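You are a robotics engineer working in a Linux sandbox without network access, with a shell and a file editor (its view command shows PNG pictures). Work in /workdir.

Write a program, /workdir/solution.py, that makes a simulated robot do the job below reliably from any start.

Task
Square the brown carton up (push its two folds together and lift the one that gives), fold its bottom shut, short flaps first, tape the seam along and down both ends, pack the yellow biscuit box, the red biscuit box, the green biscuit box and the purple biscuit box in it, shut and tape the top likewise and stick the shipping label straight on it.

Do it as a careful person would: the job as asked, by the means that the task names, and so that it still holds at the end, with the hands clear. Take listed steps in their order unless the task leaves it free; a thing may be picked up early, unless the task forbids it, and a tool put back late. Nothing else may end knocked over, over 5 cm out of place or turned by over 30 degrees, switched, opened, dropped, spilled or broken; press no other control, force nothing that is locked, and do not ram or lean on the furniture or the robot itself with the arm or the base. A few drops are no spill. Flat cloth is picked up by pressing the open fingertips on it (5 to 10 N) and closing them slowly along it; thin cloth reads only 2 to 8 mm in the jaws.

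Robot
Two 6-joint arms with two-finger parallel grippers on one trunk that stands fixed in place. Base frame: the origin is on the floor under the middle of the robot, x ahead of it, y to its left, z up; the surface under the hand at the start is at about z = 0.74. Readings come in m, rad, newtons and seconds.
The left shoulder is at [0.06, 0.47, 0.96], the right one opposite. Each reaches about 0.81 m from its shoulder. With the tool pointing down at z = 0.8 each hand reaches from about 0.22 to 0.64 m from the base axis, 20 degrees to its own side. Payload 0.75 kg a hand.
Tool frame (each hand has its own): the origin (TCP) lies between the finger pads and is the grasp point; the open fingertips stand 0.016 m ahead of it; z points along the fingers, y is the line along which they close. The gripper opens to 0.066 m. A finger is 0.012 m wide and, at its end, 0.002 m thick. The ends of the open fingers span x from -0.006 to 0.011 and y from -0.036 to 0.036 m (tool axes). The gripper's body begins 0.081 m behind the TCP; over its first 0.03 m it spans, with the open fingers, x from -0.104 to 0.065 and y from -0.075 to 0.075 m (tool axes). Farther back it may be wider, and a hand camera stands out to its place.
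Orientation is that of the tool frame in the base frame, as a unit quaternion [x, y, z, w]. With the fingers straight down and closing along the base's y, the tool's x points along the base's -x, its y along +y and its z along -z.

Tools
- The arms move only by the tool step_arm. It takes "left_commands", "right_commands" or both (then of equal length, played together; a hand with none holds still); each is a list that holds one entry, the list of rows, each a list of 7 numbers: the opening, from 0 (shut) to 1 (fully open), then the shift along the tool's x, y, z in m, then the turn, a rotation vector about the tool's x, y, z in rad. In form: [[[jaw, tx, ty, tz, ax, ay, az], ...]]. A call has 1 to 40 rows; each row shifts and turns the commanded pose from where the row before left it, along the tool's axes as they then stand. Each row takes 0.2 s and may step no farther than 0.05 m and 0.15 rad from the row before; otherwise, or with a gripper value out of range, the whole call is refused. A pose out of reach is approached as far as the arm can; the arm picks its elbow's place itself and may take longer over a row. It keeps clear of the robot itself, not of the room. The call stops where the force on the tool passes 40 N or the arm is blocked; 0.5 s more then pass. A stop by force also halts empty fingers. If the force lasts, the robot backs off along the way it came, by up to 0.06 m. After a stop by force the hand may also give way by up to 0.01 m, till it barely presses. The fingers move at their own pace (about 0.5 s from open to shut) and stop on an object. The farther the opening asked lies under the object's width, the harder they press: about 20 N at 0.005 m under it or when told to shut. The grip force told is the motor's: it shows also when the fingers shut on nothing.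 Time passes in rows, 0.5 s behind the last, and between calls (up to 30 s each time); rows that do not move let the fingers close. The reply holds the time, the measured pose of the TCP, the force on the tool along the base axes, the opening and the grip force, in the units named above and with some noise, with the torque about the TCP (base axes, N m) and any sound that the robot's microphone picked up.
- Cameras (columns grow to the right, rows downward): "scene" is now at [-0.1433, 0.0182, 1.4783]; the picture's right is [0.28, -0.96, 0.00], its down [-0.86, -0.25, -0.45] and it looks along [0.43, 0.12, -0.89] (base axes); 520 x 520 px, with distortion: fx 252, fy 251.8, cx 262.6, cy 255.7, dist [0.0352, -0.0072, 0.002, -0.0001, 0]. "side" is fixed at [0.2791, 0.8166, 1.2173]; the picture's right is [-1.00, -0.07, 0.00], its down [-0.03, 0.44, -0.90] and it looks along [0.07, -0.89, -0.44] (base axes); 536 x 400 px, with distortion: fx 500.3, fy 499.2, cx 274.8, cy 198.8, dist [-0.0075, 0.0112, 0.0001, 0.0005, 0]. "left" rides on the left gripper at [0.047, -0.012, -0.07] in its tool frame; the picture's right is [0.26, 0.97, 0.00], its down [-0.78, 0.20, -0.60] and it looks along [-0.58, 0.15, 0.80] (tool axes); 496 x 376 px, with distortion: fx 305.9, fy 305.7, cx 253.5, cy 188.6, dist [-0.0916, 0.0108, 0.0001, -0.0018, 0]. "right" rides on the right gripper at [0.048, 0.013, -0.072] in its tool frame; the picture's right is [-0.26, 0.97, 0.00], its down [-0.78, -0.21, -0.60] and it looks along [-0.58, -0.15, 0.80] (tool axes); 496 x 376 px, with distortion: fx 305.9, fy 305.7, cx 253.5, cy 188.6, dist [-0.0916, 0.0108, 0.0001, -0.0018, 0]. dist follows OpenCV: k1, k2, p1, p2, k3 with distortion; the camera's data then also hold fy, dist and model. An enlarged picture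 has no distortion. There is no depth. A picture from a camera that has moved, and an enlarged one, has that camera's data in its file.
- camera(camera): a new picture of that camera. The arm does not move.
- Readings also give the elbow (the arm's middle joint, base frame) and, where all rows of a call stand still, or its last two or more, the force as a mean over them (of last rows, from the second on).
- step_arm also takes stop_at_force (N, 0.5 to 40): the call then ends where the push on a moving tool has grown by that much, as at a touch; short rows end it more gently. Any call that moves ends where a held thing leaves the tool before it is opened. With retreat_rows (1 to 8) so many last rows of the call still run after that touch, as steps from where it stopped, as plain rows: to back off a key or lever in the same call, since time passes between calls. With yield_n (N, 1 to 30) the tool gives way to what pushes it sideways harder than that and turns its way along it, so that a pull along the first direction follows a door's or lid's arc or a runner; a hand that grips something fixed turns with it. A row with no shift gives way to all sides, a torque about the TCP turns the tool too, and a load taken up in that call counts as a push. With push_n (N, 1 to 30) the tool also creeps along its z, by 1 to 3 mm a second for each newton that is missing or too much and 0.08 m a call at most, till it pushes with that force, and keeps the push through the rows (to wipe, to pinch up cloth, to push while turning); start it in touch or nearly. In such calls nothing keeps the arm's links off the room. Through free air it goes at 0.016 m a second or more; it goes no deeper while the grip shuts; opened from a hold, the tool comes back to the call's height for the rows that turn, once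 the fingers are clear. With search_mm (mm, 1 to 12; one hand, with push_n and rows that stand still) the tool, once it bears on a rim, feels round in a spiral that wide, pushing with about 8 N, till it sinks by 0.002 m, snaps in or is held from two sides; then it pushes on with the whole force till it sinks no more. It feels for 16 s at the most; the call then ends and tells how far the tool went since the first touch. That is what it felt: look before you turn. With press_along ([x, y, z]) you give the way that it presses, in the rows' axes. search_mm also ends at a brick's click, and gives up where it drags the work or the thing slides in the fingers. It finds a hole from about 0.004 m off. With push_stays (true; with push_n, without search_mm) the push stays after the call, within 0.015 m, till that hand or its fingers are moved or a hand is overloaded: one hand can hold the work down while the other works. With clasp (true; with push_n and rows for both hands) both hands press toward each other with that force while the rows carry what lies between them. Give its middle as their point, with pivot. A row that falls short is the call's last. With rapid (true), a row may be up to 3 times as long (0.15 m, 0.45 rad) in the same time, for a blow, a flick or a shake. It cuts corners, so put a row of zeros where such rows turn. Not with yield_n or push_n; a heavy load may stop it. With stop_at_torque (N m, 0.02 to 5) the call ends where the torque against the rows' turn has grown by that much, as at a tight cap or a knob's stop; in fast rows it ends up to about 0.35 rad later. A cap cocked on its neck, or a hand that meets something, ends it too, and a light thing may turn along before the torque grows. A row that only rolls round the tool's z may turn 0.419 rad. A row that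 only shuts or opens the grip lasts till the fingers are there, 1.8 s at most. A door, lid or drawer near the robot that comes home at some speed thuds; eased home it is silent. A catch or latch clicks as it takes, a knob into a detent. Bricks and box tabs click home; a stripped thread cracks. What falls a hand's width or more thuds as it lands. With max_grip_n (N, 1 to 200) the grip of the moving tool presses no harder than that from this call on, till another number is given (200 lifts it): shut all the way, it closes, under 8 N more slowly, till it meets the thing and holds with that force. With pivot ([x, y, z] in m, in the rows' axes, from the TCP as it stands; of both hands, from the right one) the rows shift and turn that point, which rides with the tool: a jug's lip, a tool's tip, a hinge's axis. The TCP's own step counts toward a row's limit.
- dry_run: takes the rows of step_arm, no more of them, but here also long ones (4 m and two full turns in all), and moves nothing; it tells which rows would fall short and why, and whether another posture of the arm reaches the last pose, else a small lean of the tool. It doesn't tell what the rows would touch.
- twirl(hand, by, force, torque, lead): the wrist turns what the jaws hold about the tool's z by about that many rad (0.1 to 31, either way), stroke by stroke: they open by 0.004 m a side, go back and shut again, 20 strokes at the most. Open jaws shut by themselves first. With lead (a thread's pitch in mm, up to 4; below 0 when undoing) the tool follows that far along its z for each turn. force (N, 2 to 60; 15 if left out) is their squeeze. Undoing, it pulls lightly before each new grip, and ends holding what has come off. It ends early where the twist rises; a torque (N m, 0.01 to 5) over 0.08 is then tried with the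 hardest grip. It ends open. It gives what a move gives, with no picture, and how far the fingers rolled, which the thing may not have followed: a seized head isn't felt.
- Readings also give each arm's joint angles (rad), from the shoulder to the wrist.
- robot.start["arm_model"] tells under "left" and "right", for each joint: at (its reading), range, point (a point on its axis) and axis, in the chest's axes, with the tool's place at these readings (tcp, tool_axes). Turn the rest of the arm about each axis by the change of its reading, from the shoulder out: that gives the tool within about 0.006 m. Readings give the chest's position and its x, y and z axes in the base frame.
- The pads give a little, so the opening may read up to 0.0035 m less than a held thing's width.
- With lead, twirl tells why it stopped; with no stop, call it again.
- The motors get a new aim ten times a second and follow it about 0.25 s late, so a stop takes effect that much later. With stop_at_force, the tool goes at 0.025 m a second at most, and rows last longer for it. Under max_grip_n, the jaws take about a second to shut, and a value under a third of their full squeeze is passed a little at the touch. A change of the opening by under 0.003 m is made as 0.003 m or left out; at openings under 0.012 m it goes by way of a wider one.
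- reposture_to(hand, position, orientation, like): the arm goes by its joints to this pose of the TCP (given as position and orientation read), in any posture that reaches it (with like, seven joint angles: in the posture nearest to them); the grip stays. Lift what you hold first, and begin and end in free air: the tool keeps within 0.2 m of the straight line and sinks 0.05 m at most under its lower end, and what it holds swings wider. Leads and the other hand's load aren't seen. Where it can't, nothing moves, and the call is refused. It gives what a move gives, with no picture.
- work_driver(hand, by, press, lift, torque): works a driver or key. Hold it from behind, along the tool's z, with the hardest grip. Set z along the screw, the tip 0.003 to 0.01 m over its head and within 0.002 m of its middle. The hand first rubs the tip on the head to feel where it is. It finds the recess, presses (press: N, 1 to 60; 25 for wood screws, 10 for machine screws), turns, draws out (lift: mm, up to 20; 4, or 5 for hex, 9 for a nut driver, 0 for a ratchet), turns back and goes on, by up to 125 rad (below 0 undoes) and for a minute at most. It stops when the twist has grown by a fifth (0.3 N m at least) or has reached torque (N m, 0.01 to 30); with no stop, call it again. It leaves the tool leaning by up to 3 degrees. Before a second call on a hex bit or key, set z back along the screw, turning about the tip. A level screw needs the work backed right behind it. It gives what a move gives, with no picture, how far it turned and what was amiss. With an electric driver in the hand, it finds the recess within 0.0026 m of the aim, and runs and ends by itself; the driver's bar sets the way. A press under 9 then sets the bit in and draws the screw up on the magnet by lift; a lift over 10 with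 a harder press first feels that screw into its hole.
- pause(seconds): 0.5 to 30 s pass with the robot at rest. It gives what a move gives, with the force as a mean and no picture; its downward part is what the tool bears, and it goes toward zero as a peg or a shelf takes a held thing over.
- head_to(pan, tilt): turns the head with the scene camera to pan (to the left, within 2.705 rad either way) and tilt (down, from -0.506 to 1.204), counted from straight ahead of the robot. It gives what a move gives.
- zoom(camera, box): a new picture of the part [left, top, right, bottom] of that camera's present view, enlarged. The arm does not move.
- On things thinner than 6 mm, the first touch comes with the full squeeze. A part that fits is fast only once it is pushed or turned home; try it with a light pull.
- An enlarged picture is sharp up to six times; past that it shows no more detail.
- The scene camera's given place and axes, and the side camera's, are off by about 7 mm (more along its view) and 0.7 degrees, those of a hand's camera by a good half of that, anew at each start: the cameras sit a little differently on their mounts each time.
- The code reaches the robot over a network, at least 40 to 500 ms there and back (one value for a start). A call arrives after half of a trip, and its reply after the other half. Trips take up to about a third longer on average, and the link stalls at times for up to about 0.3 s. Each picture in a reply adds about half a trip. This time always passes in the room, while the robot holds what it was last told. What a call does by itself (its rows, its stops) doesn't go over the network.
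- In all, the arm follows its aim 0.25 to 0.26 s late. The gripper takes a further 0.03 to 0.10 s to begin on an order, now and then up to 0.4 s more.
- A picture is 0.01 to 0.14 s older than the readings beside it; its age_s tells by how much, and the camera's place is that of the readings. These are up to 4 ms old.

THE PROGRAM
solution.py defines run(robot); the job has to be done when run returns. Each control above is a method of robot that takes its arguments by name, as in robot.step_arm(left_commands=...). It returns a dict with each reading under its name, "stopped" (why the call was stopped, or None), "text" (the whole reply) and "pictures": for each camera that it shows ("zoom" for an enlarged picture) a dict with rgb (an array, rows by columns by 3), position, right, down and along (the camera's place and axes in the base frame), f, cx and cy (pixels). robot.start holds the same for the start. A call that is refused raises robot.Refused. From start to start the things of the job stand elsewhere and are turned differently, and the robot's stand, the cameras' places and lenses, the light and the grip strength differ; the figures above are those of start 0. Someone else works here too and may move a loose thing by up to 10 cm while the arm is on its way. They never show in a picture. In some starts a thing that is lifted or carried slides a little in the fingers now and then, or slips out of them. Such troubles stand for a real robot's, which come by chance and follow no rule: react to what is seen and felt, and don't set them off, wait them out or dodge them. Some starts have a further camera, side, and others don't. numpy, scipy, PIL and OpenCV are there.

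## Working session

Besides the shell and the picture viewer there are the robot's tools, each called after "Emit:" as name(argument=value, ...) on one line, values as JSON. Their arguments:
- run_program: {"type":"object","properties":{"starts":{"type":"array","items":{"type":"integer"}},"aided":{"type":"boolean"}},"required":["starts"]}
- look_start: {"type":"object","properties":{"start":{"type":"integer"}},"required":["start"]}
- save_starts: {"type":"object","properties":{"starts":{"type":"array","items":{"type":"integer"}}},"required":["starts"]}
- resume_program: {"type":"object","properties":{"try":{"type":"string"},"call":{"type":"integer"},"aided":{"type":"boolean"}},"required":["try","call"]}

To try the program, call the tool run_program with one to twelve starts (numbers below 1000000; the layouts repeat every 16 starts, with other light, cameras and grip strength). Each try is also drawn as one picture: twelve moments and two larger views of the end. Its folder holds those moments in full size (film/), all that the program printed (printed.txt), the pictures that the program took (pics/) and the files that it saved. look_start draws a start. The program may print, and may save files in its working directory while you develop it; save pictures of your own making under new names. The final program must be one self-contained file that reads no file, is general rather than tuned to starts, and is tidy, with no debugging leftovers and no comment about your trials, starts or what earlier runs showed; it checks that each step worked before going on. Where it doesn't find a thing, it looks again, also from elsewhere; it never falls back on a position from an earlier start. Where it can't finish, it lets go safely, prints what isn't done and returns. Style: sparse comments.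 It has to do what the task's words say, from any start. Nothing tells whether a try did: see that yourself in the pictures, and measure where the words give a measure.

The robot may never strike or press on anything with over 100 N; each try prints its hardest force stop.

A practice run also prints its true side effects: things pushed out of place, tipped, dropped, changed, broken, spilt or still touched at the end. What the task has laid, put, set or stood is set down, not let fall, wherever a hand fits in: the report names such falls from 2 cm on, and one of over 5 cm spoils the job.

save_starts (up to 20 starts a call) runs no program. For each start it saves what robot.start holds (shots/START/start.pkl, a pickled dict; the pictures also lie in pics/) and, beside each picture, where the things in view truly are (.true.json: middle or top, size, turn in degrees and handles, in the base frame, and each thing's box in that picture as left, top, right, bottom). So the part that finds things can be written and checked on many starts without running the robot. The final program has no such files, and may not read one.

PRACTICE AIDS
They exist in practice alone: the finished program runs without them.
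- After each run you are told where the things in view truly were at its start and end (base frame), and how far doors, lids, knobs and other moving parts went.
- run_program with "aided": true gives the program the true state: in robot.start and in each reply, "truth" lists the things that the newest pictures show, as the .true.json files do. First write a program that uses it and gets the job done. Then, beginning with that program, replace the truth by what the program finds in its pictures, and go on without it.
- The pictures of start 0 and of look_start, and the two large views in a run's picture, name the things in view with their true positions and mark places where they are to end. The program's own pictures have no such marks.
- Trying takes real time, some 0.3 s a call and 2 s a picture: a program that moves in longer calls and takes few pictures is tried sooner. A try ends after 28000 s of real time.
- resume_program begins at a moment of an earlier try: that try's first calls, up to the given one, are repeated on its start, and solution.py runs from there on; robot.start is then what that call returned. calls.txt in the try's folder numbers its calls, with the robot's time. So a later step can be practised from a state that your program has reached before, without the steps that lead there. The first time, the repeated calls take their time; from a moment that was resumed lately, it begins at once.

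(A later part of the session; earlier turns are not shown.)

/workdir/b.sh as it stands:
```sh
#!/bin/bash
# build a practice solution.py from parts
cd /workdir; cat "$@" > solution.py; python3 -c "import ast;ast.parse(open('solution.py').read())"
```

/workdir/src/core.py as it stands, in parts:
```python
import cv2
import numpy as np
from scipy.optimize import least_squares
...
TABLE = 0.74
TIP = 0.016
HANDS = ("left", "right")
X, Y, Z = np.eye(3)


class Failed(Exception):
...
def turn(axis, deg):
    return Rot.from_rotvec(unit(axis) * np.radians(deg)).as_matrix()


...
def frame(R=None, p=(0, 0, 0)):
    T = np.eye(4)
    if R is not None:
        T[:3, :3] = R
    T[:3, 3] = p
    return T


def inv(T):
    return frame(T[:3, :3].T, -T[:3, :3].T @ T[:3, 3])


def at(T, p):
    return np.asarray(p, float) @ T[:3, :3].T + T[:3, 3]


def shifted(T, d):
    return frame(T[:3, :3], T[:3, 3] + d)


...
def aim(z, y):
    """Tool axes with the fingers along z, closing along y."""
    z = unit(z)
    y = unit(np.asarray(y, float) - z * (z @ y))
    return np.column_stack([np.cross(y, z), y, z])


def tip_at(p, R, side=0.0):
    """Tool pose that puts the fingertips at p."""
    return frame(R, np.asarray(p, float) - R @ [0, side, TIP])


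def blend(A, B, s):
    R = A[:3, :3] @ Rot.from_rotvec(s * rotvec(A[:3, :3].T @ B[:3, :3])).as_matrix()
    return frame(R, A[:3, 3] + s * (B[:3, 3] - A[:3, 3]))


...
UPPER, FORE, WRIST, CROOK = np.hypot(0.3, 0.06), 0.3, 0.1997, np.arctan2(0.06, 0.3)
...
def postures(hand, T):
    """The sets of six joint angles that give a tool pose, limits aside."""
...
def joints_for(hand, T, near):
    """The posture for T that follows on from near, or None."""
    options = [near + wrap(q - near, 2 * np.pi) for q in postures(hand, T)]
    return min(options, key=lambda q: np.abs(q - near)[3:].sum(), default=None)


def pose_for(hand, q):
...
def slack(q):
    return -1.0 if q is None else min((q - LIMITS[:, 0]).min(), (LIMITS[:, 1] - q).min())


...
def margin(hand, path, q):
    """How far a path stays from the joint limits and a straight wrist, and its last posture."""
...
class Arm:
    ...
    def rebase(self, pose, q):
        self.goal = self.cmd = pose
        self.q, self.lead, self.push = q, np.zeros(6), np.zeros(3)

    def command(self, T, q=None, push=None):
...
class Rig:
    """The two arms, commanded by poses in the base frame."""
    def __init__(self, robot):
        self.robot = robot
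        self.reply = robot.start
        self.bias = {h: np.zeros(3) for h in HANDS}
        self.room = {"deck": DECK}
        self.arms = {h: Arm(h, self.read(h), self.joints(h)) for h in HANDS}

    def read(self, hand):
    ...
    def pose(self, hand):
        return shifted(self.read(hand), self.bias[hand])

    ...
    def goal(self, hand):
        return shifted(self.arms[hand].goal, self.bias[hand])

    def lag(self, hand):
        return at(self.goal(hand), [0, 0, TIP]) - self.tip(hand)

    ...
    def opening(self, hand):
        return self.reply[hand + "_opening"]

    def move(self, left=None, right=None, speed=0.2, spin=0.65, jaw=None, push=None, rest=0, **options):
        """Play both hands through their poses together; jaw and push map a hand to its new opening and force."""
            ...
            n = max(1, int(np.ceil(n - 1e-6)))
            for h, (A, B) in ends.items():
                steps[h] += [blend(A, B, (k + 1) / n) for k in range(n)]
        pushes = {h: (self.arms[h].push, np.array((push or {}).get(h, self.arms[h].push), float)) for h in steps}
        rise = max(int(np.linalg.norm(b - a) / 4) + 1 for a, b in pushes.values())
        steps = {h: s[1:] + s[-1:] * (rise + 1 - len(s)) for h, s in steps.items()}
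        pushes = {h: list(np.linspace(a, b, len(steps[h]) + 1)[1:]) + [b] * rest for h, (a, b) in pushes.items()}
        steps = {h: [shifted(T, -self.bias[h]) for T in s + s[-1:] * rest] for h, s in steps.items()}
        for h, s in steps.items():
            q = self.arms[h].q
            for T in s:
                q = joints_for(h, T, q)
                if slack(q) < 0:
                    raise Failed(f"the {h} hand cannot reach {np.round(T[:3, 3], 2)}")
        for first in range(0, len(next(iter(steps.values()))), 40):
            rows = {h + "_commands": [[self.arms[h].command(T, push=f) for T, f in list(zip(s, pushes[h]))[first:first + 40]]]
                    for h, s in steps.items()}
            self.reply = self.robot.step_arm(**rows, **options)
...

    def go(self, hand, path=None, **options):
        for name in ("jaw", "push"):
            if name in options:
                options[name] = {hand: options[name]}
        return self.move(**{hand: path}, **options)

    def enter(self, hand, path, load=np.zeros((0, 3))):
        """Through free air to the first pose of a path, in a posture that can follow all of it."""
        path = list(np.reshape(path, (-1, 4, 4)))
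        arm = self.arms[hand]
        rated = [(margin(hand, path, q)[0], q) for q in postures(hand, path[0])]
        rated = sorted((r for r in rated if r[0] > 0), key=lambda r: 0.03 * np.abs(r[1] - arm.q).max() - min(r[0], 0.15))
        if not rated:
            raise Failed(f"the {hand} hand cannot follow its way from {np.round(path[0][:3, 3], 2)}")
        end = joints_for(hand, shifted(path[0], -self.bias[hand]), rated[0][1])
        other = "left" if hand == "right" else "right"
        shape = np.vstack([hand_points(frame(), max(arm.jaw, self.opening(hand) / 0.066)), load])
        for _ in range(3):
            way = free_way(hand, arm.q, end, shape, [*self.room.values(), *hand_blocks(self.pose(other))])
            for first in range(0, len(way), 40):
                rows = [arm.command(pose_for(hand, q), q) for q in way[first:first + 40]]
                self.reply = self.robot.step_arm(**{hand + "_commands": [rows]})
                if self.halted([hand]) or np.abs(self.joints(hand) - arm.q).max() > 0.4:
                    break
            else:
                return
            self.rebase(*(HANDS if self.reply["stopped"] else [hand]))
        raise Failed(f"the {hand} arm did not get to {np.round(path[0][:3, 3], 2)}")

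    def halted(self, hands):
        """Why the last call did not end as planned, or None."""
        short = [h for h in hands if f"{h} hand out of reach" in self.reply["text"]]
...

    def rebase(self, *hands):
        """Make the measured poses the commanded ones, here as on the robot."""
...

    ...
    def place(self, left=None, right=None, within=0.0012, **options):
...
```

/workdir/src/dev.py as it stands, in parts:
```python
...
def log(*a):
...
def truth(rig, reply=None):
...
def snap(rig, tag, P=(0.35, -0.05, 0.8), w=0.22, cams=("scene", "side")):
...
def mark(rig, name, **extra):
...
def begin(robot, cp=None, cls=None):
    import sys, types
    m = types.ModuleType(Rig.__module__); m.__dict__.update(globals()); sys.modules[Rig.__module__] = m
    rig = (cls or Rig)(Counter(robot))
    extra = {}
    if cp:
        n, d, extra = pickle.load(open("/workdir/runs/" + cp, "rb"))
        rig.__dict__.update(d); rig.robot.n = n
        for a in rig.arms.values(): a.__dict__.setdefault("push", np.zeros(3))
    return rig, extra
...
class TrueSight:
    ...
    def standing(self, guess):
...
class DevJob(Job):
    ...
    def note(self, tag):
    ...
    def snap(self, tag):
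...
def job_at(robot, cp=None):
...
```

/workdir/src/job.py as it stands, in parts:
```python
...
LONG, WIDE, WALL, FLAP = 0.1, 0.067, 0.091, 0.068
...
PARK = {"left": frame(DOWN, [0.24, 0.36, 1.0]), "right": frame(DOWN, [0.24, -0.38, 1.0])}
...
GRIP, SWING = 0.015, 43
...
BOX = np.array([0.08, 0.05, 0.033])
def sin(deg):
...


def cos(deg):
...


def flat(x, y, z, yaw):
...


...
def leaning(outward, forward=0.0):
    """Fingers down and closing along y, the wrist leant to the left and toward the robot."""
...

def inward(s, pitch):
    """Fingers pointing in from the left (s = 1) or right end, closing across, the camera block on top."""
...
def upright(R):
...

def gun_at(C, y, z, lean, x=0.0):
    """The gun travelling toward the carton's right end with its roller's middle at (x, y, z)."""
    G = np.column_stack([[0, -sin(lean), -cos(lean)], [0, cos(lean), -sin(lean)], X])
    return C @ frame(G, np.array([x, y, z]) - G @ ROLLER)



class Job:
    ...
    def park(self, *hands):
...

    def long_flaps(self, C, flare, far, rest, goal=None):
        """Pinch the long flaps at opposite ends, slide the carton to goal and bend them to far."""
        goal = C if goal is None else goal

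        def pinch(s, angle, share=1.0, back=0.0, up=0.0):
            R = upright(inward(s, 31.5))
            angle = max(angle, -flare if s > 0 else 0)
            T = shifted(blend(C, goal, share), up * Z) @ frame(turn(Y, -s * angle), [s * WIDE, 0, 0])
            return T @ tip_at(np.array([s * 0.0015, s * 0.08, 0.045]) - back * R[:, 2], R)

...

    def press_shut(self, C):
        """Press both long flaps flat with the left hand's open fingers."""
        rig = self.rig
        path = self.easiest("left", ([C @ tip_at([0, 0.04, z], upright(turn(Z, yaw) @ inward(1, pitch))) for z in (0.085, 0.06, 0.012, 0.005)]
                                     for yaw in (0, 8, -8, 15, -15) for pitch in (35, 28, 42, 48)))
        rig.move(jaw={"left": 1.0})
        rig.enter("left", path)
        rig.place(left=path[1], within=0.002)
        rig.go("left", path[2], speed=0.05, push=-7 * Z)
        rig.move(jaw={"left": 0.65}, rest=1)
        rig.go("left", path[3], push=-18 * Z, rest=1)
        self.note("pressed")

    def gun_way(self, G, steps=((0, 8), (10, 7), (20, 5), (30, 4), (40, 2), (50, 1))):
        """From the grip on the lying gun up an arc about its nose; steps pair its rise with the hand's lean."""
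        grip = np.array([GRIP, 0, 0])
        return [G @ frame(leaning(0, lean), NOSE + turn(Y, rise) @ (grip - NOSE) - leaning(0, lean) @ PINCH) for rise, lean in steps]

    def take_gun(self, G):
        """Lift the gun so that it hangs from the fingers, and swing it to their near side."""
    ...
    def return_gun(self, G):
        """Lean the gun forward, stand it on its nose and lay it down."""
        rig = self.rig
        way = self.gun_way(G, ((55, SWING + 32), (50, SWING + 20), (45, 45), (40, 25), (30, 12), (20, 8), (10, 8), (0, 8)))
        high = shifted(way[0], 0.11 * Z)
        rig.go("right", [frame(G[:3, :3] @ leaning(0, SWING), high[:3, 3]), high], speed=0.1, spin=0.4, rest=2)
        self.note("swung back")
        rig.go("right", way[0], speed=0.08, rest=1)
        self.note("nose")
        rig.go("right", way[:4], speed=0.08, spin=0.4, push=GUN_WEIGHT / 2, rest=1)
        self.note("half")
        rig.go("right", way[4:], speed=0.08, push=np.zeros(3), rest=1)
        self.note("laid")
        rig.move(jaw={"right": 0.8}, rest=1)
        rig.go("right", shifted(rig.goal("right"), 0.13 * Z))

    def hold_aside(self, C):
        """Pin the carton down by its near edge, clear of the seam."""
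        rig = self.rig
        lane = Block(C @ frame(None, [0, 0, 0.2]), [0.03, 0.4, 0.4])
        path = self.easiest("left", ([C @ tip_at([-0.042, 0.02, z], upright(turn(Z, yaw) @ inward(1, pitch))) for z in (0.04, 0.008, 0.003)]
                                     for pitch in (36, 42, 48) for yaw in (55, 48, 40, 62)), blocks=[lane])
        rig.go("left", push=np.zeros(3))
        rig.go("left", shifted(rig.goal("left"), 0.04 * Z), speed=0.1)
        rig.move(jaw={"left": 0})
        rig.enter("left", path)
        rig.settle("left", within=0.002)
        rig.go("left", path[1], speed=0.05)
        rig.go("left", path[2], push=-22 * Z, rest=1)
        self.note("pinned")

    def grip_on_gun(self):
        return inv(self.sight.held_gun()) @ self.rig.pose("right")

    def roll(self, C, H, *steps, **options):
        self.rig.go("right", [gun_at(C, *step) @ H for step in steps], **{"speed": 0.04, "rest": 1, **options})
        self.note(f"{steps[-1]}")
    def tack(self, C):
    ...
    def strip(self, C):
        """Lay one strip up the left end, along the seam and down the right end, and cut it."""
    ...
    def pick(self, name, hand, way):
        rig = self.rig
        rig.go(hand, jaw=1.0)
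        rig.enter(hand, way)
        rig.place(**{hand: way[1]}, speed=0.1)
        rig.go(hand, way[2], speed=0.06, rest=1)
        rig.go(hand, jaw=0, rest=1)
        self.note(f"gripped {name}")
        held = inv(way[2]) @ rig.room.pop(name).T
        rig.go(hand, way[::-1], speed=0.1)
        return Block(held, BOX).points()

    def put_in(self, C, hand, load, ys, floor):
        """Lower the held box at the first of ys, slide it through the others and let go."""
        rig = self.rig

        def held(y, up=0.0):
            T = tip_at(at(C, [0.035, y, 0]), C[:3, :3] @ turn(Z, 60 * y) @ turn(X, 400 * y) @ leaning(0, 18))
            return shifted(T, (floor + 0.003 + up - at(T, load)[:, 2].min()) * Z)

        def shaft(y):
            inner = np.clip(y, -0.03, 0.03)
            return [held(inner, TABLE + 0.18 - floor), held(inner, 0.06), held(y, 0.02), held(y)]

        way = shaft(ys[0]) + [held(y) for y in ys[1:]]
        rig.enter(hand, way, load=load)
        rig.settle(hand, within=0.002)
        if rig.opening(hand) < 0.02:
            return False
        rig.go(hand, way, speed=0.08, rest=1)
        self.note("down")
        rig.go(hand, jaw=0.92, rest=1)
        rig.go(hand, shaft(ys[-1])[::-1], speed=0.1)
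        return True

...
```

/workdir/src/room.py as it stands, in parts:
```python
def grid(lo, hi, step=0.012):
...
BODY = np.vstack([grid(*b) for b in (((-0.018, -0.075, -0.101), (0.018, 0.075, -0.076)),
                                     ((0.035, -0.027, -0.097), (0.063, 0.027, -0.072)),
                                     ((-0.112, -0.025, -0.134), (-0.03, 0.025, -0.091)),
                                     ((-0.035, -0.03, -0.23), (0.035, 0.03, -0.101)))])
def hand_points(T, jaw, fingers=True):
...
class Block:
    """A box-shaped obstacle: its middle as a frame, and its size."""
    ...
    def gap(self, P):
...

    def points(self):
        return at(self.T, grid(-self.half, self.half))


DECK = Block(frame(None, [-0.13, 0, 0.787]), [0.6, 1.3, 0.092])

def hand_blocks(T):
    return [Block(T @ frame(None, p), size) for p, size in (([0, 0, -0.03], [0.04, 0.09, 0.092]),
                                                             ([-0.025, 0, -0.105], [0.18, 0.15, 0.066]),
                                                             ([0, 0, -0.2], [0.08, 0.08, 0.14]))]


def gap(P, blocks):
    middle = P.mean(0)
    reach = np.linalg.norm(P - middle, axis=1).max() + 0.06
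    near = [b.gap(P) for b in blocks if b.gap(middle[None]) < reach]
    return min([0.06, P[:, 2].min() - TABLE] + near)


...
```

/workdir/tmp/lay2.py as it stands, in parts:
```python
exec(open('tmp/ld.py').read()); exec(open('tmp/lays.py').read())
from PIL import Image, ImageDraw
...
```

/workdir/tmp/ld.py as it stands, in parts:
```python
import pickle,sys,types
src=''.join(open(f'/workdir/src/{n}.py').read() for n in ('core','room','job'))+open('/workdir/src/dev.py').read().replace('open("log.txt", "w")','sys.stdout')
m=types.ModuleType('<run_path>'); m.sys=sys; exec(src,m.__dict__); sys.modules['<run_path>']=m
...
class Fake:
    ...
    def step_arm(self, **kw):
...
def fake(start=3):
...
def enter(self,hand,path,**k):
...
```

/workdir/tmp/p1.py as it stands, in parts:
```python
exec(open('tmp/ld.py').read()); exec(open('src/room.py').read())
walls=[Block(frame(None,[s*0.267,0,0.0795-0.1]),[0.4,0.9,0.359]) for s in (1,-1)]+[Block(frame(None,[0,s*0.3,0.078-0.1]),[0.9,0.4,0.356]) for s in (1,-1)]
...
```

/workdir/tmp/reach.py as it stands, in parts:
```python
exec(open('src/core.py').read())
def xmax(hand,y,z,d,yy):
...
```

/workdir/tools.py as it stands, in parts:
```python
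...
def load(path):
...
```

View /workdir/tmp/m.png

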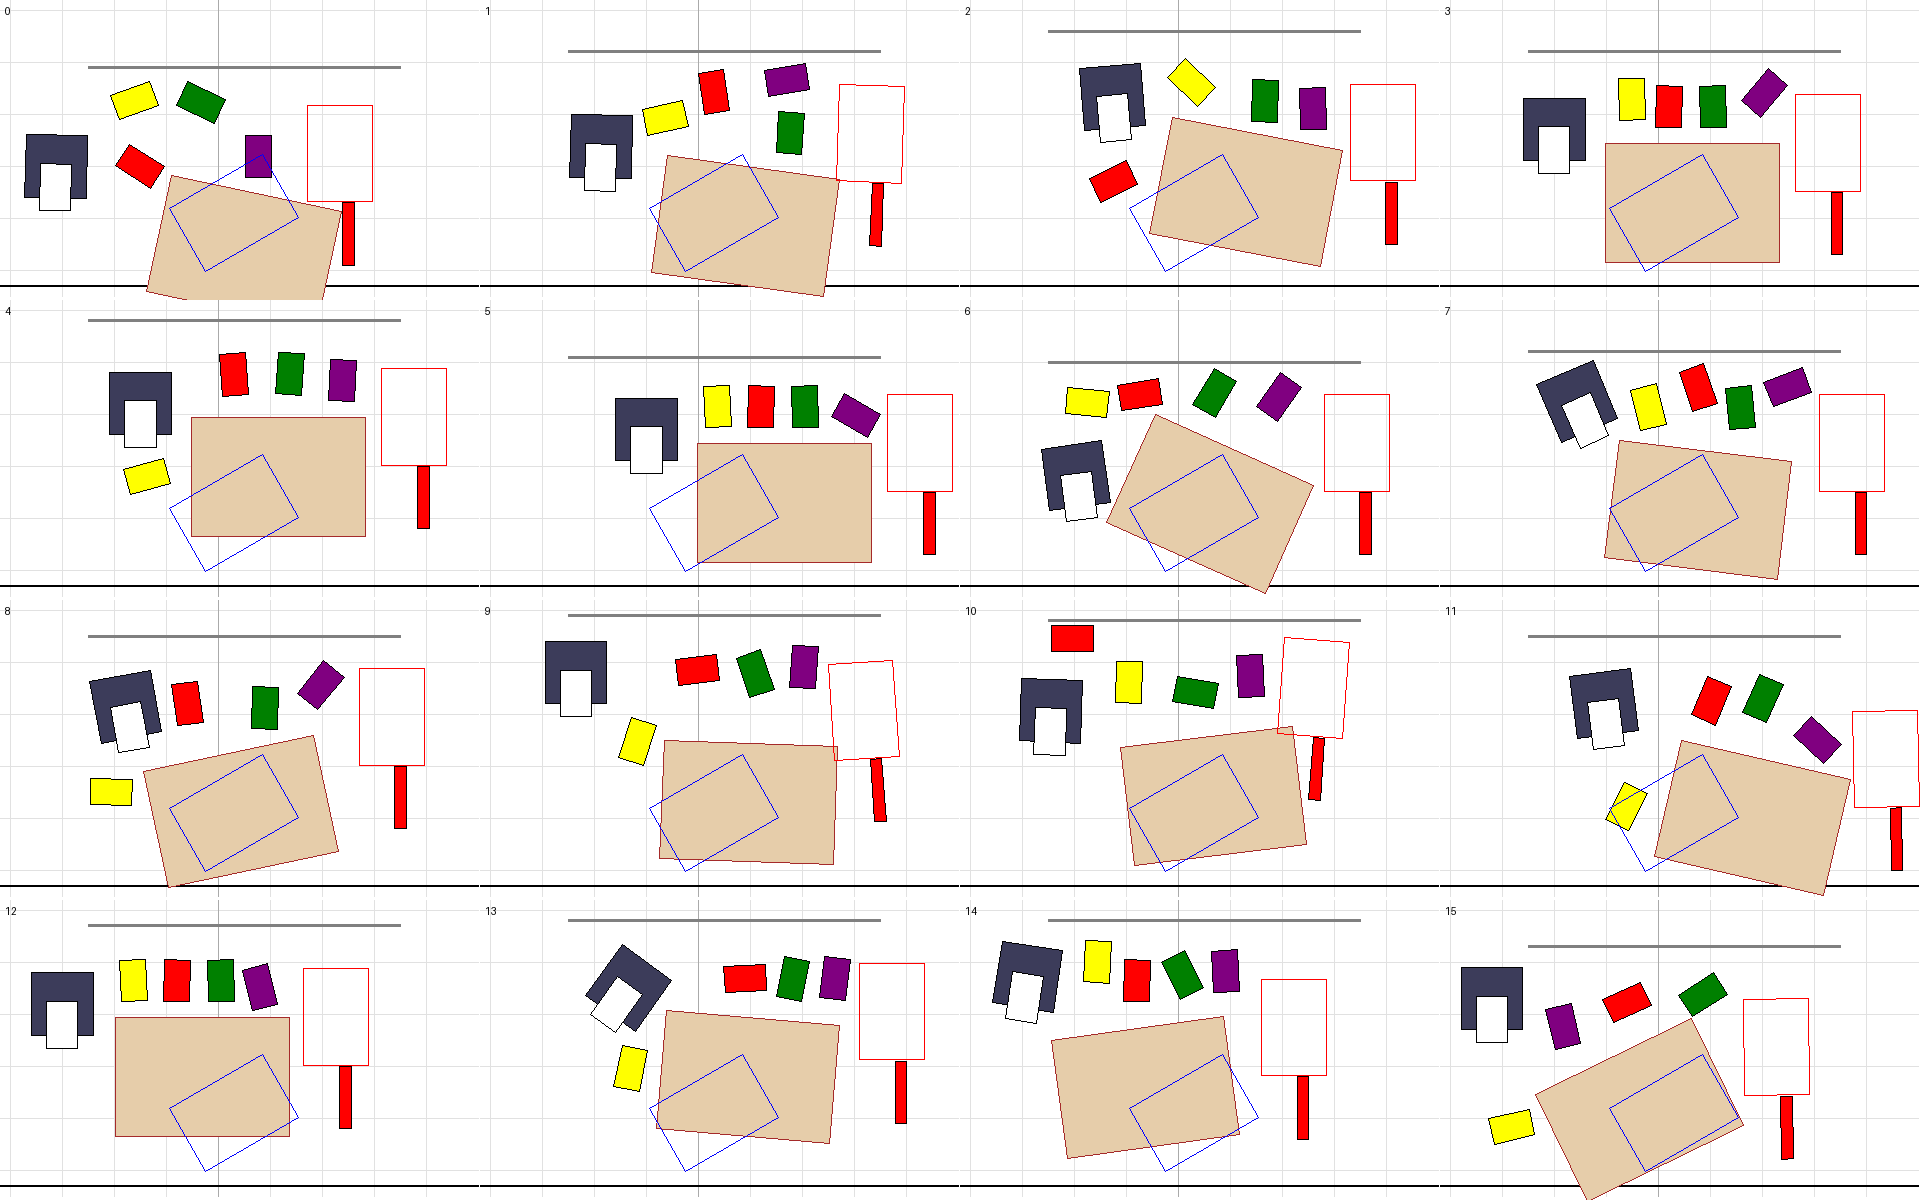

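```bash
cd /workdir && python3 - <<'EOF'
import re
s=open('src/core.py').read()
old=s[s.index("        for h, s in steps.items():\n            q = self.arms[h].q"):s.index("    def go(self")]
new='''        return self.play(steps, pushes, **options)

    def play(self, steps, pushes, **options):
        for h, s in steps.items():
            q = self.arms[h].q
            for T in s:
                q = joints_for(h, T, q)
                if slack(q) < 0:
                    raise Failed(f"the {h} hand cannot reach {np.round(T[:3, 3], 2)}")
        for first in range(0, len(next(iter(steps.values()))), 40):
            rows = {h + "_commands": [[self.arms[h].command(T, push=f) for T, f in list(zip(s, pushes[h]))[first:first + 40]]]
                    for h, s in steps.items()}
            self.reply = self.robot.step_arm(**rows, **options)
            why = self.halted(steps)
            if why or max(np.linalg.norm(self.lag(h)) for h in steps) > 0.075:
                self.rebase(*(HANDS if self.reply["stopped"] else steps))
                return why or "a hand was held back"
        return None

'''
s=s.replace(old,new)
old=s[s.index("    def enter(self, hand"):s.index("        other = \"left\" if hand")]
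new='''    def enter(self, hand, path):
        """Through free air to the first pose of a path, in a posture that can follow all of it."""
        path = list(np.reshape(path, (-1, 4, 4)))
        arm = self.arms[hand]
        rated = [(margin(hand, path, q)[0], q) for q in postures(hand, path[0])]
        rated = sorted((r for r in rated if r[0] > 0), key=lambda r: 0.03 * np.abs(r[1] - arm.q).max() - min(r[0], 0.15))
        if not rated:
            raise Failed(f"the {hand} hand cannot follow its way from {np.round(path[0][:3, 3], 2)}")
        self.travel(hand, joints_for(hand, shifted(path[0], -self.bias[hand]), rated[0][1]))

    def travel(self, hand, end):
        arm = self.arms[hand]
'''
s=s.replace(old,new)
s=s.replace('''        other = "left" if hand == "right" else "right"
        shape = np.vstack([hand_points(frame(), max(arm.jaw, self.opening(hand) / 0.066)), load])
''','''        shape = np.vstack([hand_points(frame(), max(arm.jaw, self.opening(hand) / 0.066)), *(b.points() for b in self.load[hand])])
''')
s=s.replace("[*self.room.values(), *hand_blocks(self.pose(other))])","[*self.room.values(), *self.blocks(OTHER[hand])])")
s=s.replace('''raise Failed(f"the {hand} arm did not get to {np.round(path[0][:3, 3], 2)}")
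''','''raise Failed(f"the {hand} arm did not get to {np.round(pose_for(hand, end)[:3, 3], 2)}")

    def blocks(self, hand):
        """The room that a hand takes up, with its forearm and its load."""
        arm = self.arms[hand]
        return [Block(arm.goal @ b.T, 2 * b.half) for b in HAND + self.load[hand]] + [forearm(hand, arm.q)]
''')
s=s.replace('HANDS = ("left", "right")\n','HANDS = ("left", "right")\nOTHER = {"left": "right", "right": "left"}\n')
s=s.replace('''        self.room = {"deck": DECK}
''','''        self.room = {"deck": DECK}
        self.load = {h: [] for h in HANDS}
''')
open('src/core.py','w').write(s)

s=open('src/room.py').read()
old=s[s.index("def hand_blocks"):s.index("def gap(P")]
new='''HAND = [Block(frame(None, p), size) for p, size in (([0.003, 0, -0.03], [0.04, 0.09, 0.092]),
                                                    ([0, 0, -0.089], [0.036, 0.15, 0.025]),
                                                    ([-0.025, 0, -0.103], [0.175, 0.054, 0.062]),
                                                    ([0, 0, -0.17], [0.07, 0.06, 0.13]))]


def forearm(hand, q):
    T = pose_for(hand, np.r_[q[:4], 0, 0])
    return Block(T @ frame(None, [0, 0, -WRIST - FORE / 2]), [0.06, 0.06, FORE])


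'''
s=s.replace(old,new)
s=s.replace('''def gap(P, blocks):
    middle = P.mean(0)
    reach = np.linalg.norm(P - middle, axis=1).max() + 0.06
    near = [b.gap(P) for b in blocks if b.gap(middle[None]) < reach]
    return min([0.06, P[:, 2].min() - TABLE] + near)
''','''def gap(P, blocks, table=True):
    middle = P.mean(0)
    reach = np.linalg.norm(P - middle, axis=1).max() + 0.06
    near = [b.gap(P) for b in blocks if b.gap(middle[None]) < reach]
    return min([0.06] + [P[:, 2].min() - TABLE] * table + near)
''')
s+='''

class Rehearsal(Rig):
    """Goes through moves in thought, and rates them 1 if they leave enough room, else less."""

    def __init__(self, rig, floor=-np.inf):
        self.reply, self.bias = rig.reply, {h: np.zeros(3) for h in HANDS}
        self.room, self.load, self.arms = dict(rig.room), dict(rig.load), copy.deepcopy(rig.arms)
        self.rating, self.floor, self.moved = 1.0, floor, set()

    def rate(self, value, what):
        self.rating = min(self.rating, value)
        if self.rating <= self.floor:
            raise Failed(f"no room: {what}")

    def clear(self, P, what, spare=0.015):
        for name, block in self.room.items():
            if name not in ("carton", "flap"):
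                self.rate(gap(P, [block], False) / (0.022 if name == "deck" else spare), f"{what} and {name}")

    def play(self, steps, pushes, **options):
        for poses in zip(*steps.values()):
            for hand, T in zip(steps, poses):
                arm = self.arms[hand]
                q = joints_for(hand, T, arm.q)
                if slack(q) < 0 or np.abs(q - arm.q).max() > 0.6:
                    raise Failed(f"the {hand} hand cannot reach {np.round(T[:3, 3], 2)}")
                self.rate(min(slack(q), abs(q[4]) - 0.08) / 0.08, f"{hand} joints")
                if np.abs(T - arm.goal).max() > 1e-6:
                    arm.goal, arm.q = T, q
                    self.inspect(hand)

    def inspect(self, hand):
        arm = self.arms[hand]
        self.moved.add(hand)
        self.clear(hand_points(arm.goal, arm.jaw), f"{hand} hand")
        self.rate((at(arm.goal, BODY)[:, 2].min() - TABLE) / 0.015, f"{hand} hand and table")
        for block in self.load[hand]:
            P = at(arm.goal, block.points())
            self.clear(P, f"{hand} load")
            if OTHER[hand] in self.moved:
                self.rate(gap(P, self.blocks(OTHER[hand])[1:], False) / 0.015, f"{hand} load and other arm")
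        if OTHER[hand] in self.moved:
            self.rate(gap(at(arm.goal, BODY), self.blocks(OTHER[hand])[1:], False) / 0.015, f"{hand} hand and other arm")

    def travel(self, hand, end):
        self.arms[hand].rebase(pose_for(hand, end), end)
        self.inspect(hand)

    def read(self, hand):
        return self.arms[hand].goal

    def pause(self, seconds):
        pass
'''
open('src/room.py','w').write(s)
s=open('src/core.py').read().replace("import cv2\n","import copy\n\nimport cv2\n",1); open('src/core.py','w').write(s)
s=open('src/room.py').read().replace('''    def points(self):
        return at(self.T, grid(-self.half, self.half))''','''    def points(self):
        return at(self.T, grid(-self.half, self.half, 0.02))''');open('src/room.py','w').write(s)
s=open('src/job.py').read()
s=s.replace("rig.enter(hand, way, load=load)","rig.enter(hand, way)").replace("        rig.go(hand, way[::-1], speed=0.1)\n        return Block(held, BOX).points()","        rig.load[hand] = [Block(held, BOX)]\n        rig.go(hand, way[::-1], speed=0.1)\n        return Block(held, BOX).points()")
s=s.replace("        rig.go(hand, jaw=0.92, rest=1)\n","        rig.go(hand, jaw=0.92, rest=1)\n        rig.load[hand] = []\n")
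s=s.replace('''    def long_flaps(self, C, flare, far, rest, goal=None):''','''    def long_flaps(self, C, flare, far, rest, goal=None, side=1):''')
s=s.replace('''            angle = max(angle, -flare if s > 0 else 0)
            T = shifted(blend(C, goal, share), up * Z) @ frame(turn(Y, -s * angle), [s * WIDE, 0, 0])
            return T @ tip_at(np.array([s * 0.0015, s * 0.08, 0.045]) - back * R[:, 2], R)''','''            flap = s * side
            angle = max(angle, -flare if flap > 0 else 0)
            T = shifted(blend(C, goal, share), up * Z) @ frame(turn(Y, -flap * angle), [flap * WIDE, 0, 0])
            return T @ tip_at(np.array([flap * 0.0015, s * 0.08, 0.045]) - back * R[:, 2], R)''')
open('src/job.py','w').write(s)
s=open('src/dev.py').read().replace('''        for a in rig.arms.values(): a.__dict__.setdefault("push", np.zeros(3))''','''        rig.__dict__.setdefault("load", {h: [] for h in HANDS})''');open('src/dev.py','w').write(s)
EOF
cat > tmp/reh.py <<'EOF'
exec(open('tmp/ld.py').read()); exec(open('tmp/lays.py').read())
Rig.enter=_enter
class R2(Rehearsal):
    def rate(s,v,what):
        if v<s.rating: s.what=what
        Rehearsal.rate(s,v,what)
class S0:
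    def __init__(s,rig): s.rig=rig
    def held_gun(s,g=None):
        R = aim([cos(SWING), 0, sin(SWING)], Y); return s.rig.pose('right')@inv(frame(R, np.array([GRIP, 0, 0]) - R @ [0.004, 0, 0.012]))
_j,_rig=fake()
for h in HANDS: _rig.arms[h].rebase(PARK[h],postures(h,PARK[h])[0])
def reh(room,f,floor=-1):
    _rig.room=room; r=R2(_rig,floor); r.what=''; j=Job(r,S0(r)); j.note=lambda t:None
    try: f(j)
    except Failed as e: return (min(r.rating,-1), str(e).replace('no room: ','')[:24])
    return r.rating,r.what
def short_(w): return w.replace('left','L').replace('right','R').replace(' hand','').replace(' and ','/').replace('the ','').replace(' cannot','!').replace(' ','')[:9]
def table(room,f,xs,ys):
    for x in xs:
        print(f'{x:.2f}',*['%5.2f %-9s'%((lambda r:(r[0],short_(r[1])))(reh(room,lambda j:f(j,x,y)))) for y in ys])
EOF
cat > tmp/t1.py <<'EOF'
exec(open('tmp/reh.py').read())
import time
room={'deck':DECK}
for side in (1,-1):
  for z in (0.8325,0.899):
    print('side',side,z); t=time.time()
    table(room,lambda j,x,y:j.long_flaps(flat(x,y,z,30),0,86,45,None,side),(0.3,0.33,0.36,0.39),(0.06,0.02,-0.02,-0.06)); print(time.time()-t)
EOF
python3 tmp/t1.py
```

```text
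side 1 0.8325
0.30 -1.00 R!fo      -0.98 L/deck    -0.98 L/deck    -0.98 L/deck   
0.33 -1.00 R!fo      -1.00 R!fo      -0.94 L/deck    -0.94 L/deck   
0.36 -1.00 R!fo      -1.00 R!fo      -1.00 R!fo      -1.00 R!fo     
0.39 -1.00 R!fo      -1.00 R!fo      -1.00 R!fo      -1.00 R!fo     
1.3308172225952148
side 1 0.899
0.30  0.02 L/deck     0.02 L/deck    -1.00 L!fol     -1.00 L!fol    
0.33 -1.00 R!fo       1.00            1.00           -1.00 L!fol    
0.36 -1.00 R!fo      -1.00 R!fo       0.85 Rjoints   -1.00 L!fol    
0.39 -1.00 R!fo      -1.00 R!fo      -1.00 R!fo      -1.00 L!fol    
0.833479642868042
side -1 0.8325
0.30  0.46 L/deck     0.46 L/deck     0.46 L/deck     0.46 L/deck   
0.33  1.00            1.00            1.00            1.00          
0.36  1.00 Rjoints    1.00            1.00            1.00          
0.39 -1.00 R!fo      -1.00 R!fo       1.00            1.00          
1.5318031311035156
side -1 0.899
0.30  1.00            1.00            1.00            1.00          
0.33  1.00            1.00            1.00            1.00          
0.36 -1.00 L!fol     -1.00 L!rea      1.00           -1.00 L!fol    
0.39 -1.00 L!fol     -1.00 L!fol     -1.00 L!fol     -1.00 L!fol    
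1.3364331722259521
```

```bash
cd /workdir && python3 - <<'EOF'
s=open('src/job.py').read()
old=s[s.index("    def press_shut"):s.index("    def gun_way")]
new='''    def press_shut(self, C, pitch=35, yaw=0):
        """Press both long flaps flat with the left hand's open fingers."""
        rig = self.rig
        path = [C @ tip_at([0, 0.04, z], upright(turn(Z, yaw) @ inward(1, pitch))) for z in (0.085, 0.06, 0.012, 0.005)]
        rig.move(jaw={"left": 1.0})
        rig.enter("left", path)
        rig.place(left=path[1], within=0.002)
        rig.go("left", path[2], speed=0.05, push=-7 * Z)
        rig.move(jaw={"left": 0.65}, rest=1)
        rig.go("left", path[3], push=-18 * Z, rest=1)
        self.note("pressed")

'''
s=s.replace(old,new)
old=s[s.index("    def hold_aside"):s.index("        rig.go(\"left\", push=np.zeros(3))\n        rig.go(\"left\", shifted(rig.goal(\"left\"), 0.04")]
new='''    def hold_aside(self, C, pitch=36, yaw=55):
        """Pin the carton down by its near edge, clear of the seam."""
        rig = self.rig
        path = [C @ tip_at([-0.042, 0.02, z], upright(turn(Z, yaw) @ inward(1, pitch))) for z in (0.04, 0.008, 0.003)]
'''
s=s.replace(old,new)
s=s.replace('''    def grip_on_gun(self):
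        return inv(self.sight.held_gun()) @ self.rig.pose("right")
''','''    def grip_on_gun(self):
        H = inv(self.sight.held_gun()) @ self.rig.pose("right")
        self.rig.load["right"] = gun_blocks(inv(H))
        return H
''')
s=s.replace('''def gun_at(C''','''def gun_blocks(G):
    return [Block(G @ frame(None, p), size) for p, size in (([0.01, 0, 0], [0.14, 0.024, 0.03]),
                                                            ([0.129, 0.026, 0], [0.1, 0.1, 0.058]),
                                                            ([0.19, -0.015, 0], [0.114, 0.062, 0.058]))]


def gun_at(C''')
s=s.replace('''        rig.move(jaw={"right": 0.8}, rest=1)
''','''        rig.move(jaw={"right": 0.8}, rest=1)
        rig.load["right"] = []
''')
open('src/job.py','w').write(s)
EOF
cat >> tmp/reh.py <<'EOF'
def hang(j,y=-0.34):
    T=frame(turn(Z, 25) @ leaning(0, SWING), [0.34, y, 1.13]); j.rig.arms['right'].rebase(T,postures('right',T)[0]); j.rig.arms['right'].jaw=0.3
EOF
cat > tmp/t1.py <<'EOF'
exec(open('tmp/reh.py').read())
import time
room={'deck':DECK}
for z in (0.8325,0.899):
    print('gun only',z)
    def f(j,x,y):
        C=flat(x,y,z,30); hang(j); j.tack(C); j.rig.moved.discard('left'); j.rig.inspect=(lambda h,i=j.rig.inspect: h=='right' and i(h)); j.strip(C)
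    table(room,f,(0.3,0.33,0.36,0.39),(0.06,0.02,-0.02,-0.06))
z=0.8325
for x,y in ((.33,-.02),(.36,-.02),(.36,0.02)):
    C=flat(x,y,z,30); print('pin',x,y)
    def f(j,p,w):
        hang(j); j.tack(C); j.rig.enter('left',C@tip_at([0,.04,.005],upright(inward(1,35)))); j.hold_aside(C,p,w); j.strip(C)
    table(room,f,(30,36,42,48,55),(40,50,60,70,80))
EOF
time python3 tmp/t1.py
```

```text
gun only 0.8325
0.30 -1.00 R!re       0.31 Rload/dec  0.31 Rload/dec  0.31 Rload/dec
0.33 -1.00 R!re       1.00            1.00            1.00          
0.36 -1.00 R!re       1.00            1.00            1.00          
0.39 -1.00 R!re       1.00            1.00            1.00          
gun only 0.899
0.30 -1.00 R!re      -1.00 R!re       1.00            1.00          
0.33 -1.00 R!re      -1.00 R!re       1.00            1.00          
0.36 -1.00 R!re      -1.00 R!re       1.00            1.00          
0.39 -1.00 R!re      -1.00 R!re       1.00            1.00          
pin 0.33 -0.02
30.00 -0.16 L/deck    -0.18 L/deck    -0.06 L/deck    -0.18 L/deck    -0.16 L/deck   
36.00 -0.13 Rload/oth  0.03 Rload/oth  0.26 Rload/oth  0.18 L/deck     0.19 L/deck   
42.00 -0.47 Rload/oth -0.36 Rload/oth -0.26 Rload/oth -0.18 Rload/oth -0.01 Rload/oth
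48.00 -0.86 Rload/oth -0.77 Rload/oth -0.79 Rload/oth -0.71 Rload/oth -0.61 Rload/oth
55.00 -1.35 Rload/oth -1.33 Rload/oth -1.29 Rload/oth -1.28 Rload/oth -1.30 Rload/oth
pin 0.36 -0.02
30.00  0.09 Rload/oth  0.56 L/deck     0.68 L/deck     0.56 L/deck     0.62 L/deck   
36.00 -0.13 Rload/oth  0.03 Rload/oth  0.26 Rload/oth  0.57 Rload/oth  0.89 Rload/oth
42.00 -0.47 Rload/oth -0.36 Rload/oth -0.26 Rload/oth -0.18 Rload/oth -0.01 Rload/oth
48.00 -0.86 Rload/oth -0.77 Rload/oth -0.79 Rload/oth -0.71 Rload/oth -0.61 Rload/oth
55.00 -1.35 Rload/oth -1.33 Rload/oth -1.29 Rload/oth -1.28 Rload/oth -1.30 Rload/oth
pin 0.36 0.02
30.00  0.09 Rload/oth  0.56 L/deck     0.68 L/deck     0.56 L/deck     0.62 L/deck   
36.00 -0.13 Rload/oth  0.03 Rload/oth  0.26 Rload/oth  0.57 Rload/oth  0.83 R/otherar
42.00 -0.47 Rload/oth -0.36 Rload/oth -0.26 Rload/oth -0.18 Rload/oth -0.01 Rload/oth
48.00 -0.86 Rload/oth -0.77 Rload/oth -0.79 Rload/oth -0.71 Rload/oth -0.61 Rload/oth
55.00 -1.35 Rload/oth -1.33 Rload/oth -1.29 Rload/oth -1.28 Rload/oth -1.30 Rload/oth
real	0m21.396s
user	0m21.439s
sys	0m0.092s
```

```bash
cd /workdir && python3 - <<'EOF'
s=open('src/room.py').read()
s=s.replace('''                                                    ([-0.025, 0, -0.103], [0.175, 0.054, 0.062]),
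''','''                                                    ([0.045, 0, -0.085], [0.036, 0.054, 0.025]),
                                                    ([-0.07, 0, -0.113], [0.084, 0.05, 0.043]),
''')
open('src/room.py','w').write(s)
s=open('src/job.py').read()
s=s.replace("def hold_aside(self, C, pitch=36, yaw=55):","def hold_aside(self, C, pitch=36, yaw=55, roll=0):").replace("path = [C @ tip_at([-0.042, 0.02, z], upright(turn(Z, yaw) @ inward(1, pitch)))","path = [C @ tip_at([-0.042, 0.02, z], upright(turn(Z, yaw) @ inward(1, pitch)) @ turn(Z, roll))")
open('src/job.py','w').write(s)
EOF
cat > tmp/t1.py <<'EOF'
exec(open('tmp/reh.py').read())
room={'deck':DECK}
for x,y,z,rolls in ((.31,-.03,.899,(0,)),(.34,-.02,.8325,(0,-20,20)),(.37,-.02,.8325,(0,))):
  for roll in rolls:
    C=flat(x,y,z,30); print('pin',x,y,z,roll)
    def f(j,p,w):
        hang(j); j.tack(C); j.rig.enter('left',C@tip_at([0,.04,.005],upright(inward(1,35)))); j.hold_aside(C,p,w,roll); j.strip(C)
    table(room,f,(30,36,42,48),(40,55,70,85))
EOF
time python3 tmp/t1.py
```

```text
pin 0.31 -0.03 0.899 0
30.00  0.08 Ljoints    0.08 Ljoints    0.08 Ljoints    0.08 Ljoints  
36.00 -0.10 Rload/oth  0.08 Ljoints    0.08 Ljoints    0.08 Ljoints  
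42.00 -0.28 Rload/oth  0.08 Ljoints    0.08 Ljoints    0.08 Ljoints  
48.00 -0.52 Rload/oth -0.34 Rload/oth -0.14 Rload/oth  0.04 Rload/oth
pin 0.34 -0.02 0.8325 0
30.00  0.01 L/deck     0.01 L/deck     0.01 L/deck     0.07 L/deck   
36.00 -0.10 Rload/oth  0.48 L/deck     0.45 L/deck     0.52 L/deck   
42.00 -0.28 Rload/oth  0.20 Rload/oth  0.41 R/otherar  0.69 R/otherar
48.00 -0.54 R/otherar -0.46 R/otherar -0.35 R/otherar -0.22 R/otherar
pin 0.34 -0.02 0.8325 -20
30.00 -0.21 Rload/oth -0.02 L/deck    -0.01 L/deck     0.10 L/deck   
36.00 -0.51 Rload/oth  0.17 Rload/oth  0.35 L/deck     0.56 L/deck   
42.00 -0.91 Rload/oth -0.36 Rload/oth  0.41 R/otherar  0.69 R/otherar
48.00 -1.07 Rload/oth -0.86 Rload/oth -0.35 R/otherar -0.22 R/otherar
pin 0.34 -0.02 0.8325 20
30.00 -0.01 L/deck    -0.05 L/deck    -0.01 L/deck     0.19 L/deck   
36.00 -0.14 Rload/oth  0.31 L/deck     0.40 L/deck     0.67 L/deck   
42.00 -0.44 Rload/oth  0.40 R/otherar  0.41 R/otherar  0.69 R/otherar
48.00 -0.73 Rload/oth -0.46 R/otherar -0.35 R/otherar -0.22 R/otherar
pin 0.37 -0.02 0.8325 0
30.00  0.09 Rload/oth  1.00            1.00 L/deck     1.00          
36.00 -0.10 Rload/oth  1.00            1.00            1.00          
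42.00 -0.28 Rload/oth  0.20 Rload/oth  0.62 Rload/oth  1.00          
48.00 -0.52 Rload/oth -0.34 Rload/oth -0.14 Rload/oth  0.04 Rload/oth
real	0m23.985s
user	0m24.054s
sys	0m0.084s
```

```bash
cd /workdir
cat > src/exp.py <<'EOF'
def go(robot):
    j, rig, e = job_at(robot, "073_start3/cp_short.pkl"); G = e["G"]; C = j.C = e["C"]
    D = flat(0.37, -0.03, C[2, 3], 30)
    j.long_flaps(C, 40, 86, 45, D, -1); D = j.sight.standing(D); j.note("long"); mark(rig, "long", C=D, G=G)
    rig.room.pop("flap"); rig.room["carton"] = Block(shifted(D, -0.02 * Z), [0.14, 0.206, 0.145])
    j.park("right"); j.press_shut(D); D = j.C = j.sight.standing(D)
    rig.room["carton"] = Block(shifted(D, -0.045 * Z), [0.14, 0.206, 0.095])
    G = flat(0.305, -0.351, 0.769, -1); j.take_gun(G); mark(rig, "gun", C=D, G=G)
    j.tack(D); mark(rig, "tacked", C=D, G=G)
    j.hold_aside(D, 36, 70); D = j.C = j.sight.standing(D); mark(rig, "aside", C=D, G=G)
    j.strip(D); mark(rig, "cut", C=D, G=G)
    j.return_gun(G)
    rig.go("left", push=np.zeros(3)); rig.go("left", shifted(rig.goal("left"), 0.06 * Z)); j.park()
    j.note("done"); mark(rig, "taped", C=j.sight.standing(D), G=G)
    snap(rig, "taped", P=(0.37, -0.03, 0.83), w=0.16)
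    snap(rig, "label", P=(0.45, 0.2, 0.81), w=0.1, cams=("scene",)); log([t for t in truth(rig).values() if "label" in t["name"]])
EOF
python3 tmp/dry.py && ./b.sh src/core.py src/room.py src/job.py src/dev.py src/exp.py
```

```text
left -0.03 [ 1.    0.28  1.98  2.65  0.09 -2.68][0.343 0.016 0.927] -0.03 [ 1.    0.33  2.    2.88  0.16 -2.91][0.343 0.016 0.902] 0.02 0.01
left -0.03 [ 1.    0.28  1.98 -0.49 -0.09  0.46][0.343 0.016 0.927] -0.03 [ 1.    0.33  2.   -0.26 -0.16  0.23][0.343 0.016 0.902] 0.04 0.17Traceback (most recent call last):
  File "/workdir/tmp/dry.py", line 20, in <module>
    exec(open('src/exp.py').read()); go(None); print('dry ok')
                                     ~~^^^^^^
  File "<string>", line 6, in go
  File "<string>", line 776, in press_shut
  File "<string>", line 36, in enter
  File "<string>", line 311, in enter
<run_path>.Failed: the left hand cannot follow its way from [0.34 0.02 0.93]
```

Emit:
resume_program(try="073_start3", call=371, aided=true)

```text
start 3: the program ran to its end; ended at 936 s after 139 calls; force stops 4, the hardest at 43 N; side effects: none; picture: runs/074_start3/film.png
truly, at the start (base frame, m): brown carton middle [0.33, 0.002, 0.742], turned -90.0 degrees; yellow biscuit box middle [0.529, 0.051, 0.756], turned -179.0 degrees; brown carton inside top [0.29, 0.002, 0.811], turned -90.0 degrees; red biscuit box middle [0.515, -0.021, 0.756], turned -1.0 degrees; green biscuit box middle [0.515, -0.105, 0.756], turned 1.0 degrees; purple biscuit box middle [0.541, -0.204, 0.756], turned 139.0 degrees; shipping label middle [0.433, 0.2, 0.815], turned -90.0 degrees; brown carton back wall middle [0.33, -0.132, 0.75], turned to 178.0 degrees (shut 90.0, open 0.0); brown carton right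 wall middle [0.33, -0.165, 0.744], turned to 2.0 degrees (shut 90.0, open 0.0); brown carton back bottom flap middle [0.25, -0.132, 0.75], turned to 0.0 degrees (shut 90.0, open 0.0); brown carton back top flap middle [0.41, -0.132, 0.75], turned to 0.0 degrees (shut 90.0, open 0.0); brown carton right bottom flap middle [0.254, -0.165, 0.744], turned to -0.0 degrees (shut 90.0, open 0.0); brown carton right top flap middle [0.406, -0.165, 0.744], turned to -0.0 degrees (shut 90.0, open 0.0); brown carton left bottom flap middle [0.254, 0.035, 0.748], turned to 0.0 degrees (shut 90.0, open 0.0); brown carton front bottom flap middle [0.25, 0.002, 0.742], turned to 0.0 degrees (shut 90.0, open 0.0); red tape gun middle [0.383, -0.327, 0.769], turned 0.0 degrees
truly, at the end (base frame, m): brown carton middle [0.569, -0.266, 0.787], turned -11.0 degrees; red biscuit box middle [0.556, -0.323, 0.793], turned 75.0 degrees; purple biscuit box middle [0.621, -0.33, 0.764], turned 72.0 degrees; shipping label middle [0.433, 0.2, 0.815], turned -90.0 degrees; red tape gun middle [0.262, -0.389, 0.767], turned -137.0 degrees; baked pineapple tart middle [0.283, 0.395, 0.759], turned 4.0 degrees; chocolate tart middle [0.283, 0.337, 0.759], turned -90.0 degrees; cashew cookie middle [0.283, 0.453, 0.759], turned -90.0 degrees; chocolate tart middle [0.341, 0.395, 0.759], turned -43.0 degrees; cashew cookie middle [0.341, 0.337, 0.759], turned 4.0 degrees; baked pineapple tart middle [0.341, 0.453, 0.759], turned 51.0 degrees; tart board middle [0.37, 0.395, 0.744], turned -90.0 degrees; chocolate tart middle [0.399, 0.395, 0.759], turned 51.0 degrees; cashew cookie middle [0.399, 0.337, 0.759], turned 51.0 degrees; brown carton left top flap middle [0.49, -0.322, 0.831], turned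 to 86.6 degrees (shut 90.0, open 0.0); chocolate tart middle [0.399, 0.453, 0.759], turned 4.0 degrees
truly, parts that move: brown carton back wall turns from 90 (shut) to 0 (open) degrees: 178 at the start, 90.1 to 178 on the way, 90.1 at the end; brown carton right wall turns from 90 (shut) to 0 (open) degrees: 2 at the start, 2 to 89.9 on the way, 89.9 at the end; brown carton back bottom flap turns from 90 (shut) to 0 (open) degrees: 0 at the start, 0 to 0 on the way, 0 at the end; brown carton back top flap turns from 90 (shut) to 0 (open) degrees: 0 at the start, -7.9 to 90.6 on the way, 50.4 at the end; brown carton right bottom flap turns from 90 (shut) to 0 (open) degrees: -0 at the start, -0 to 89.8 on the way, 89.7 at the end; brown carton right top flap turns from 90 (shut) to 0 (open) degrees: -0 at the start, -1.4 to 134.9 on the way, 86.6 at the end; brown carton left bottom flap turns from 90 (shut) to 0 (open) degrees: 0 at the start, 0 to 89.8 on the way, 89.7 at the end; brown carton front bottom flap turns from 90 (shut) to 0 (open) degrees: 0 at the start, 0 to 90 on the way, 89.9 at the end
```

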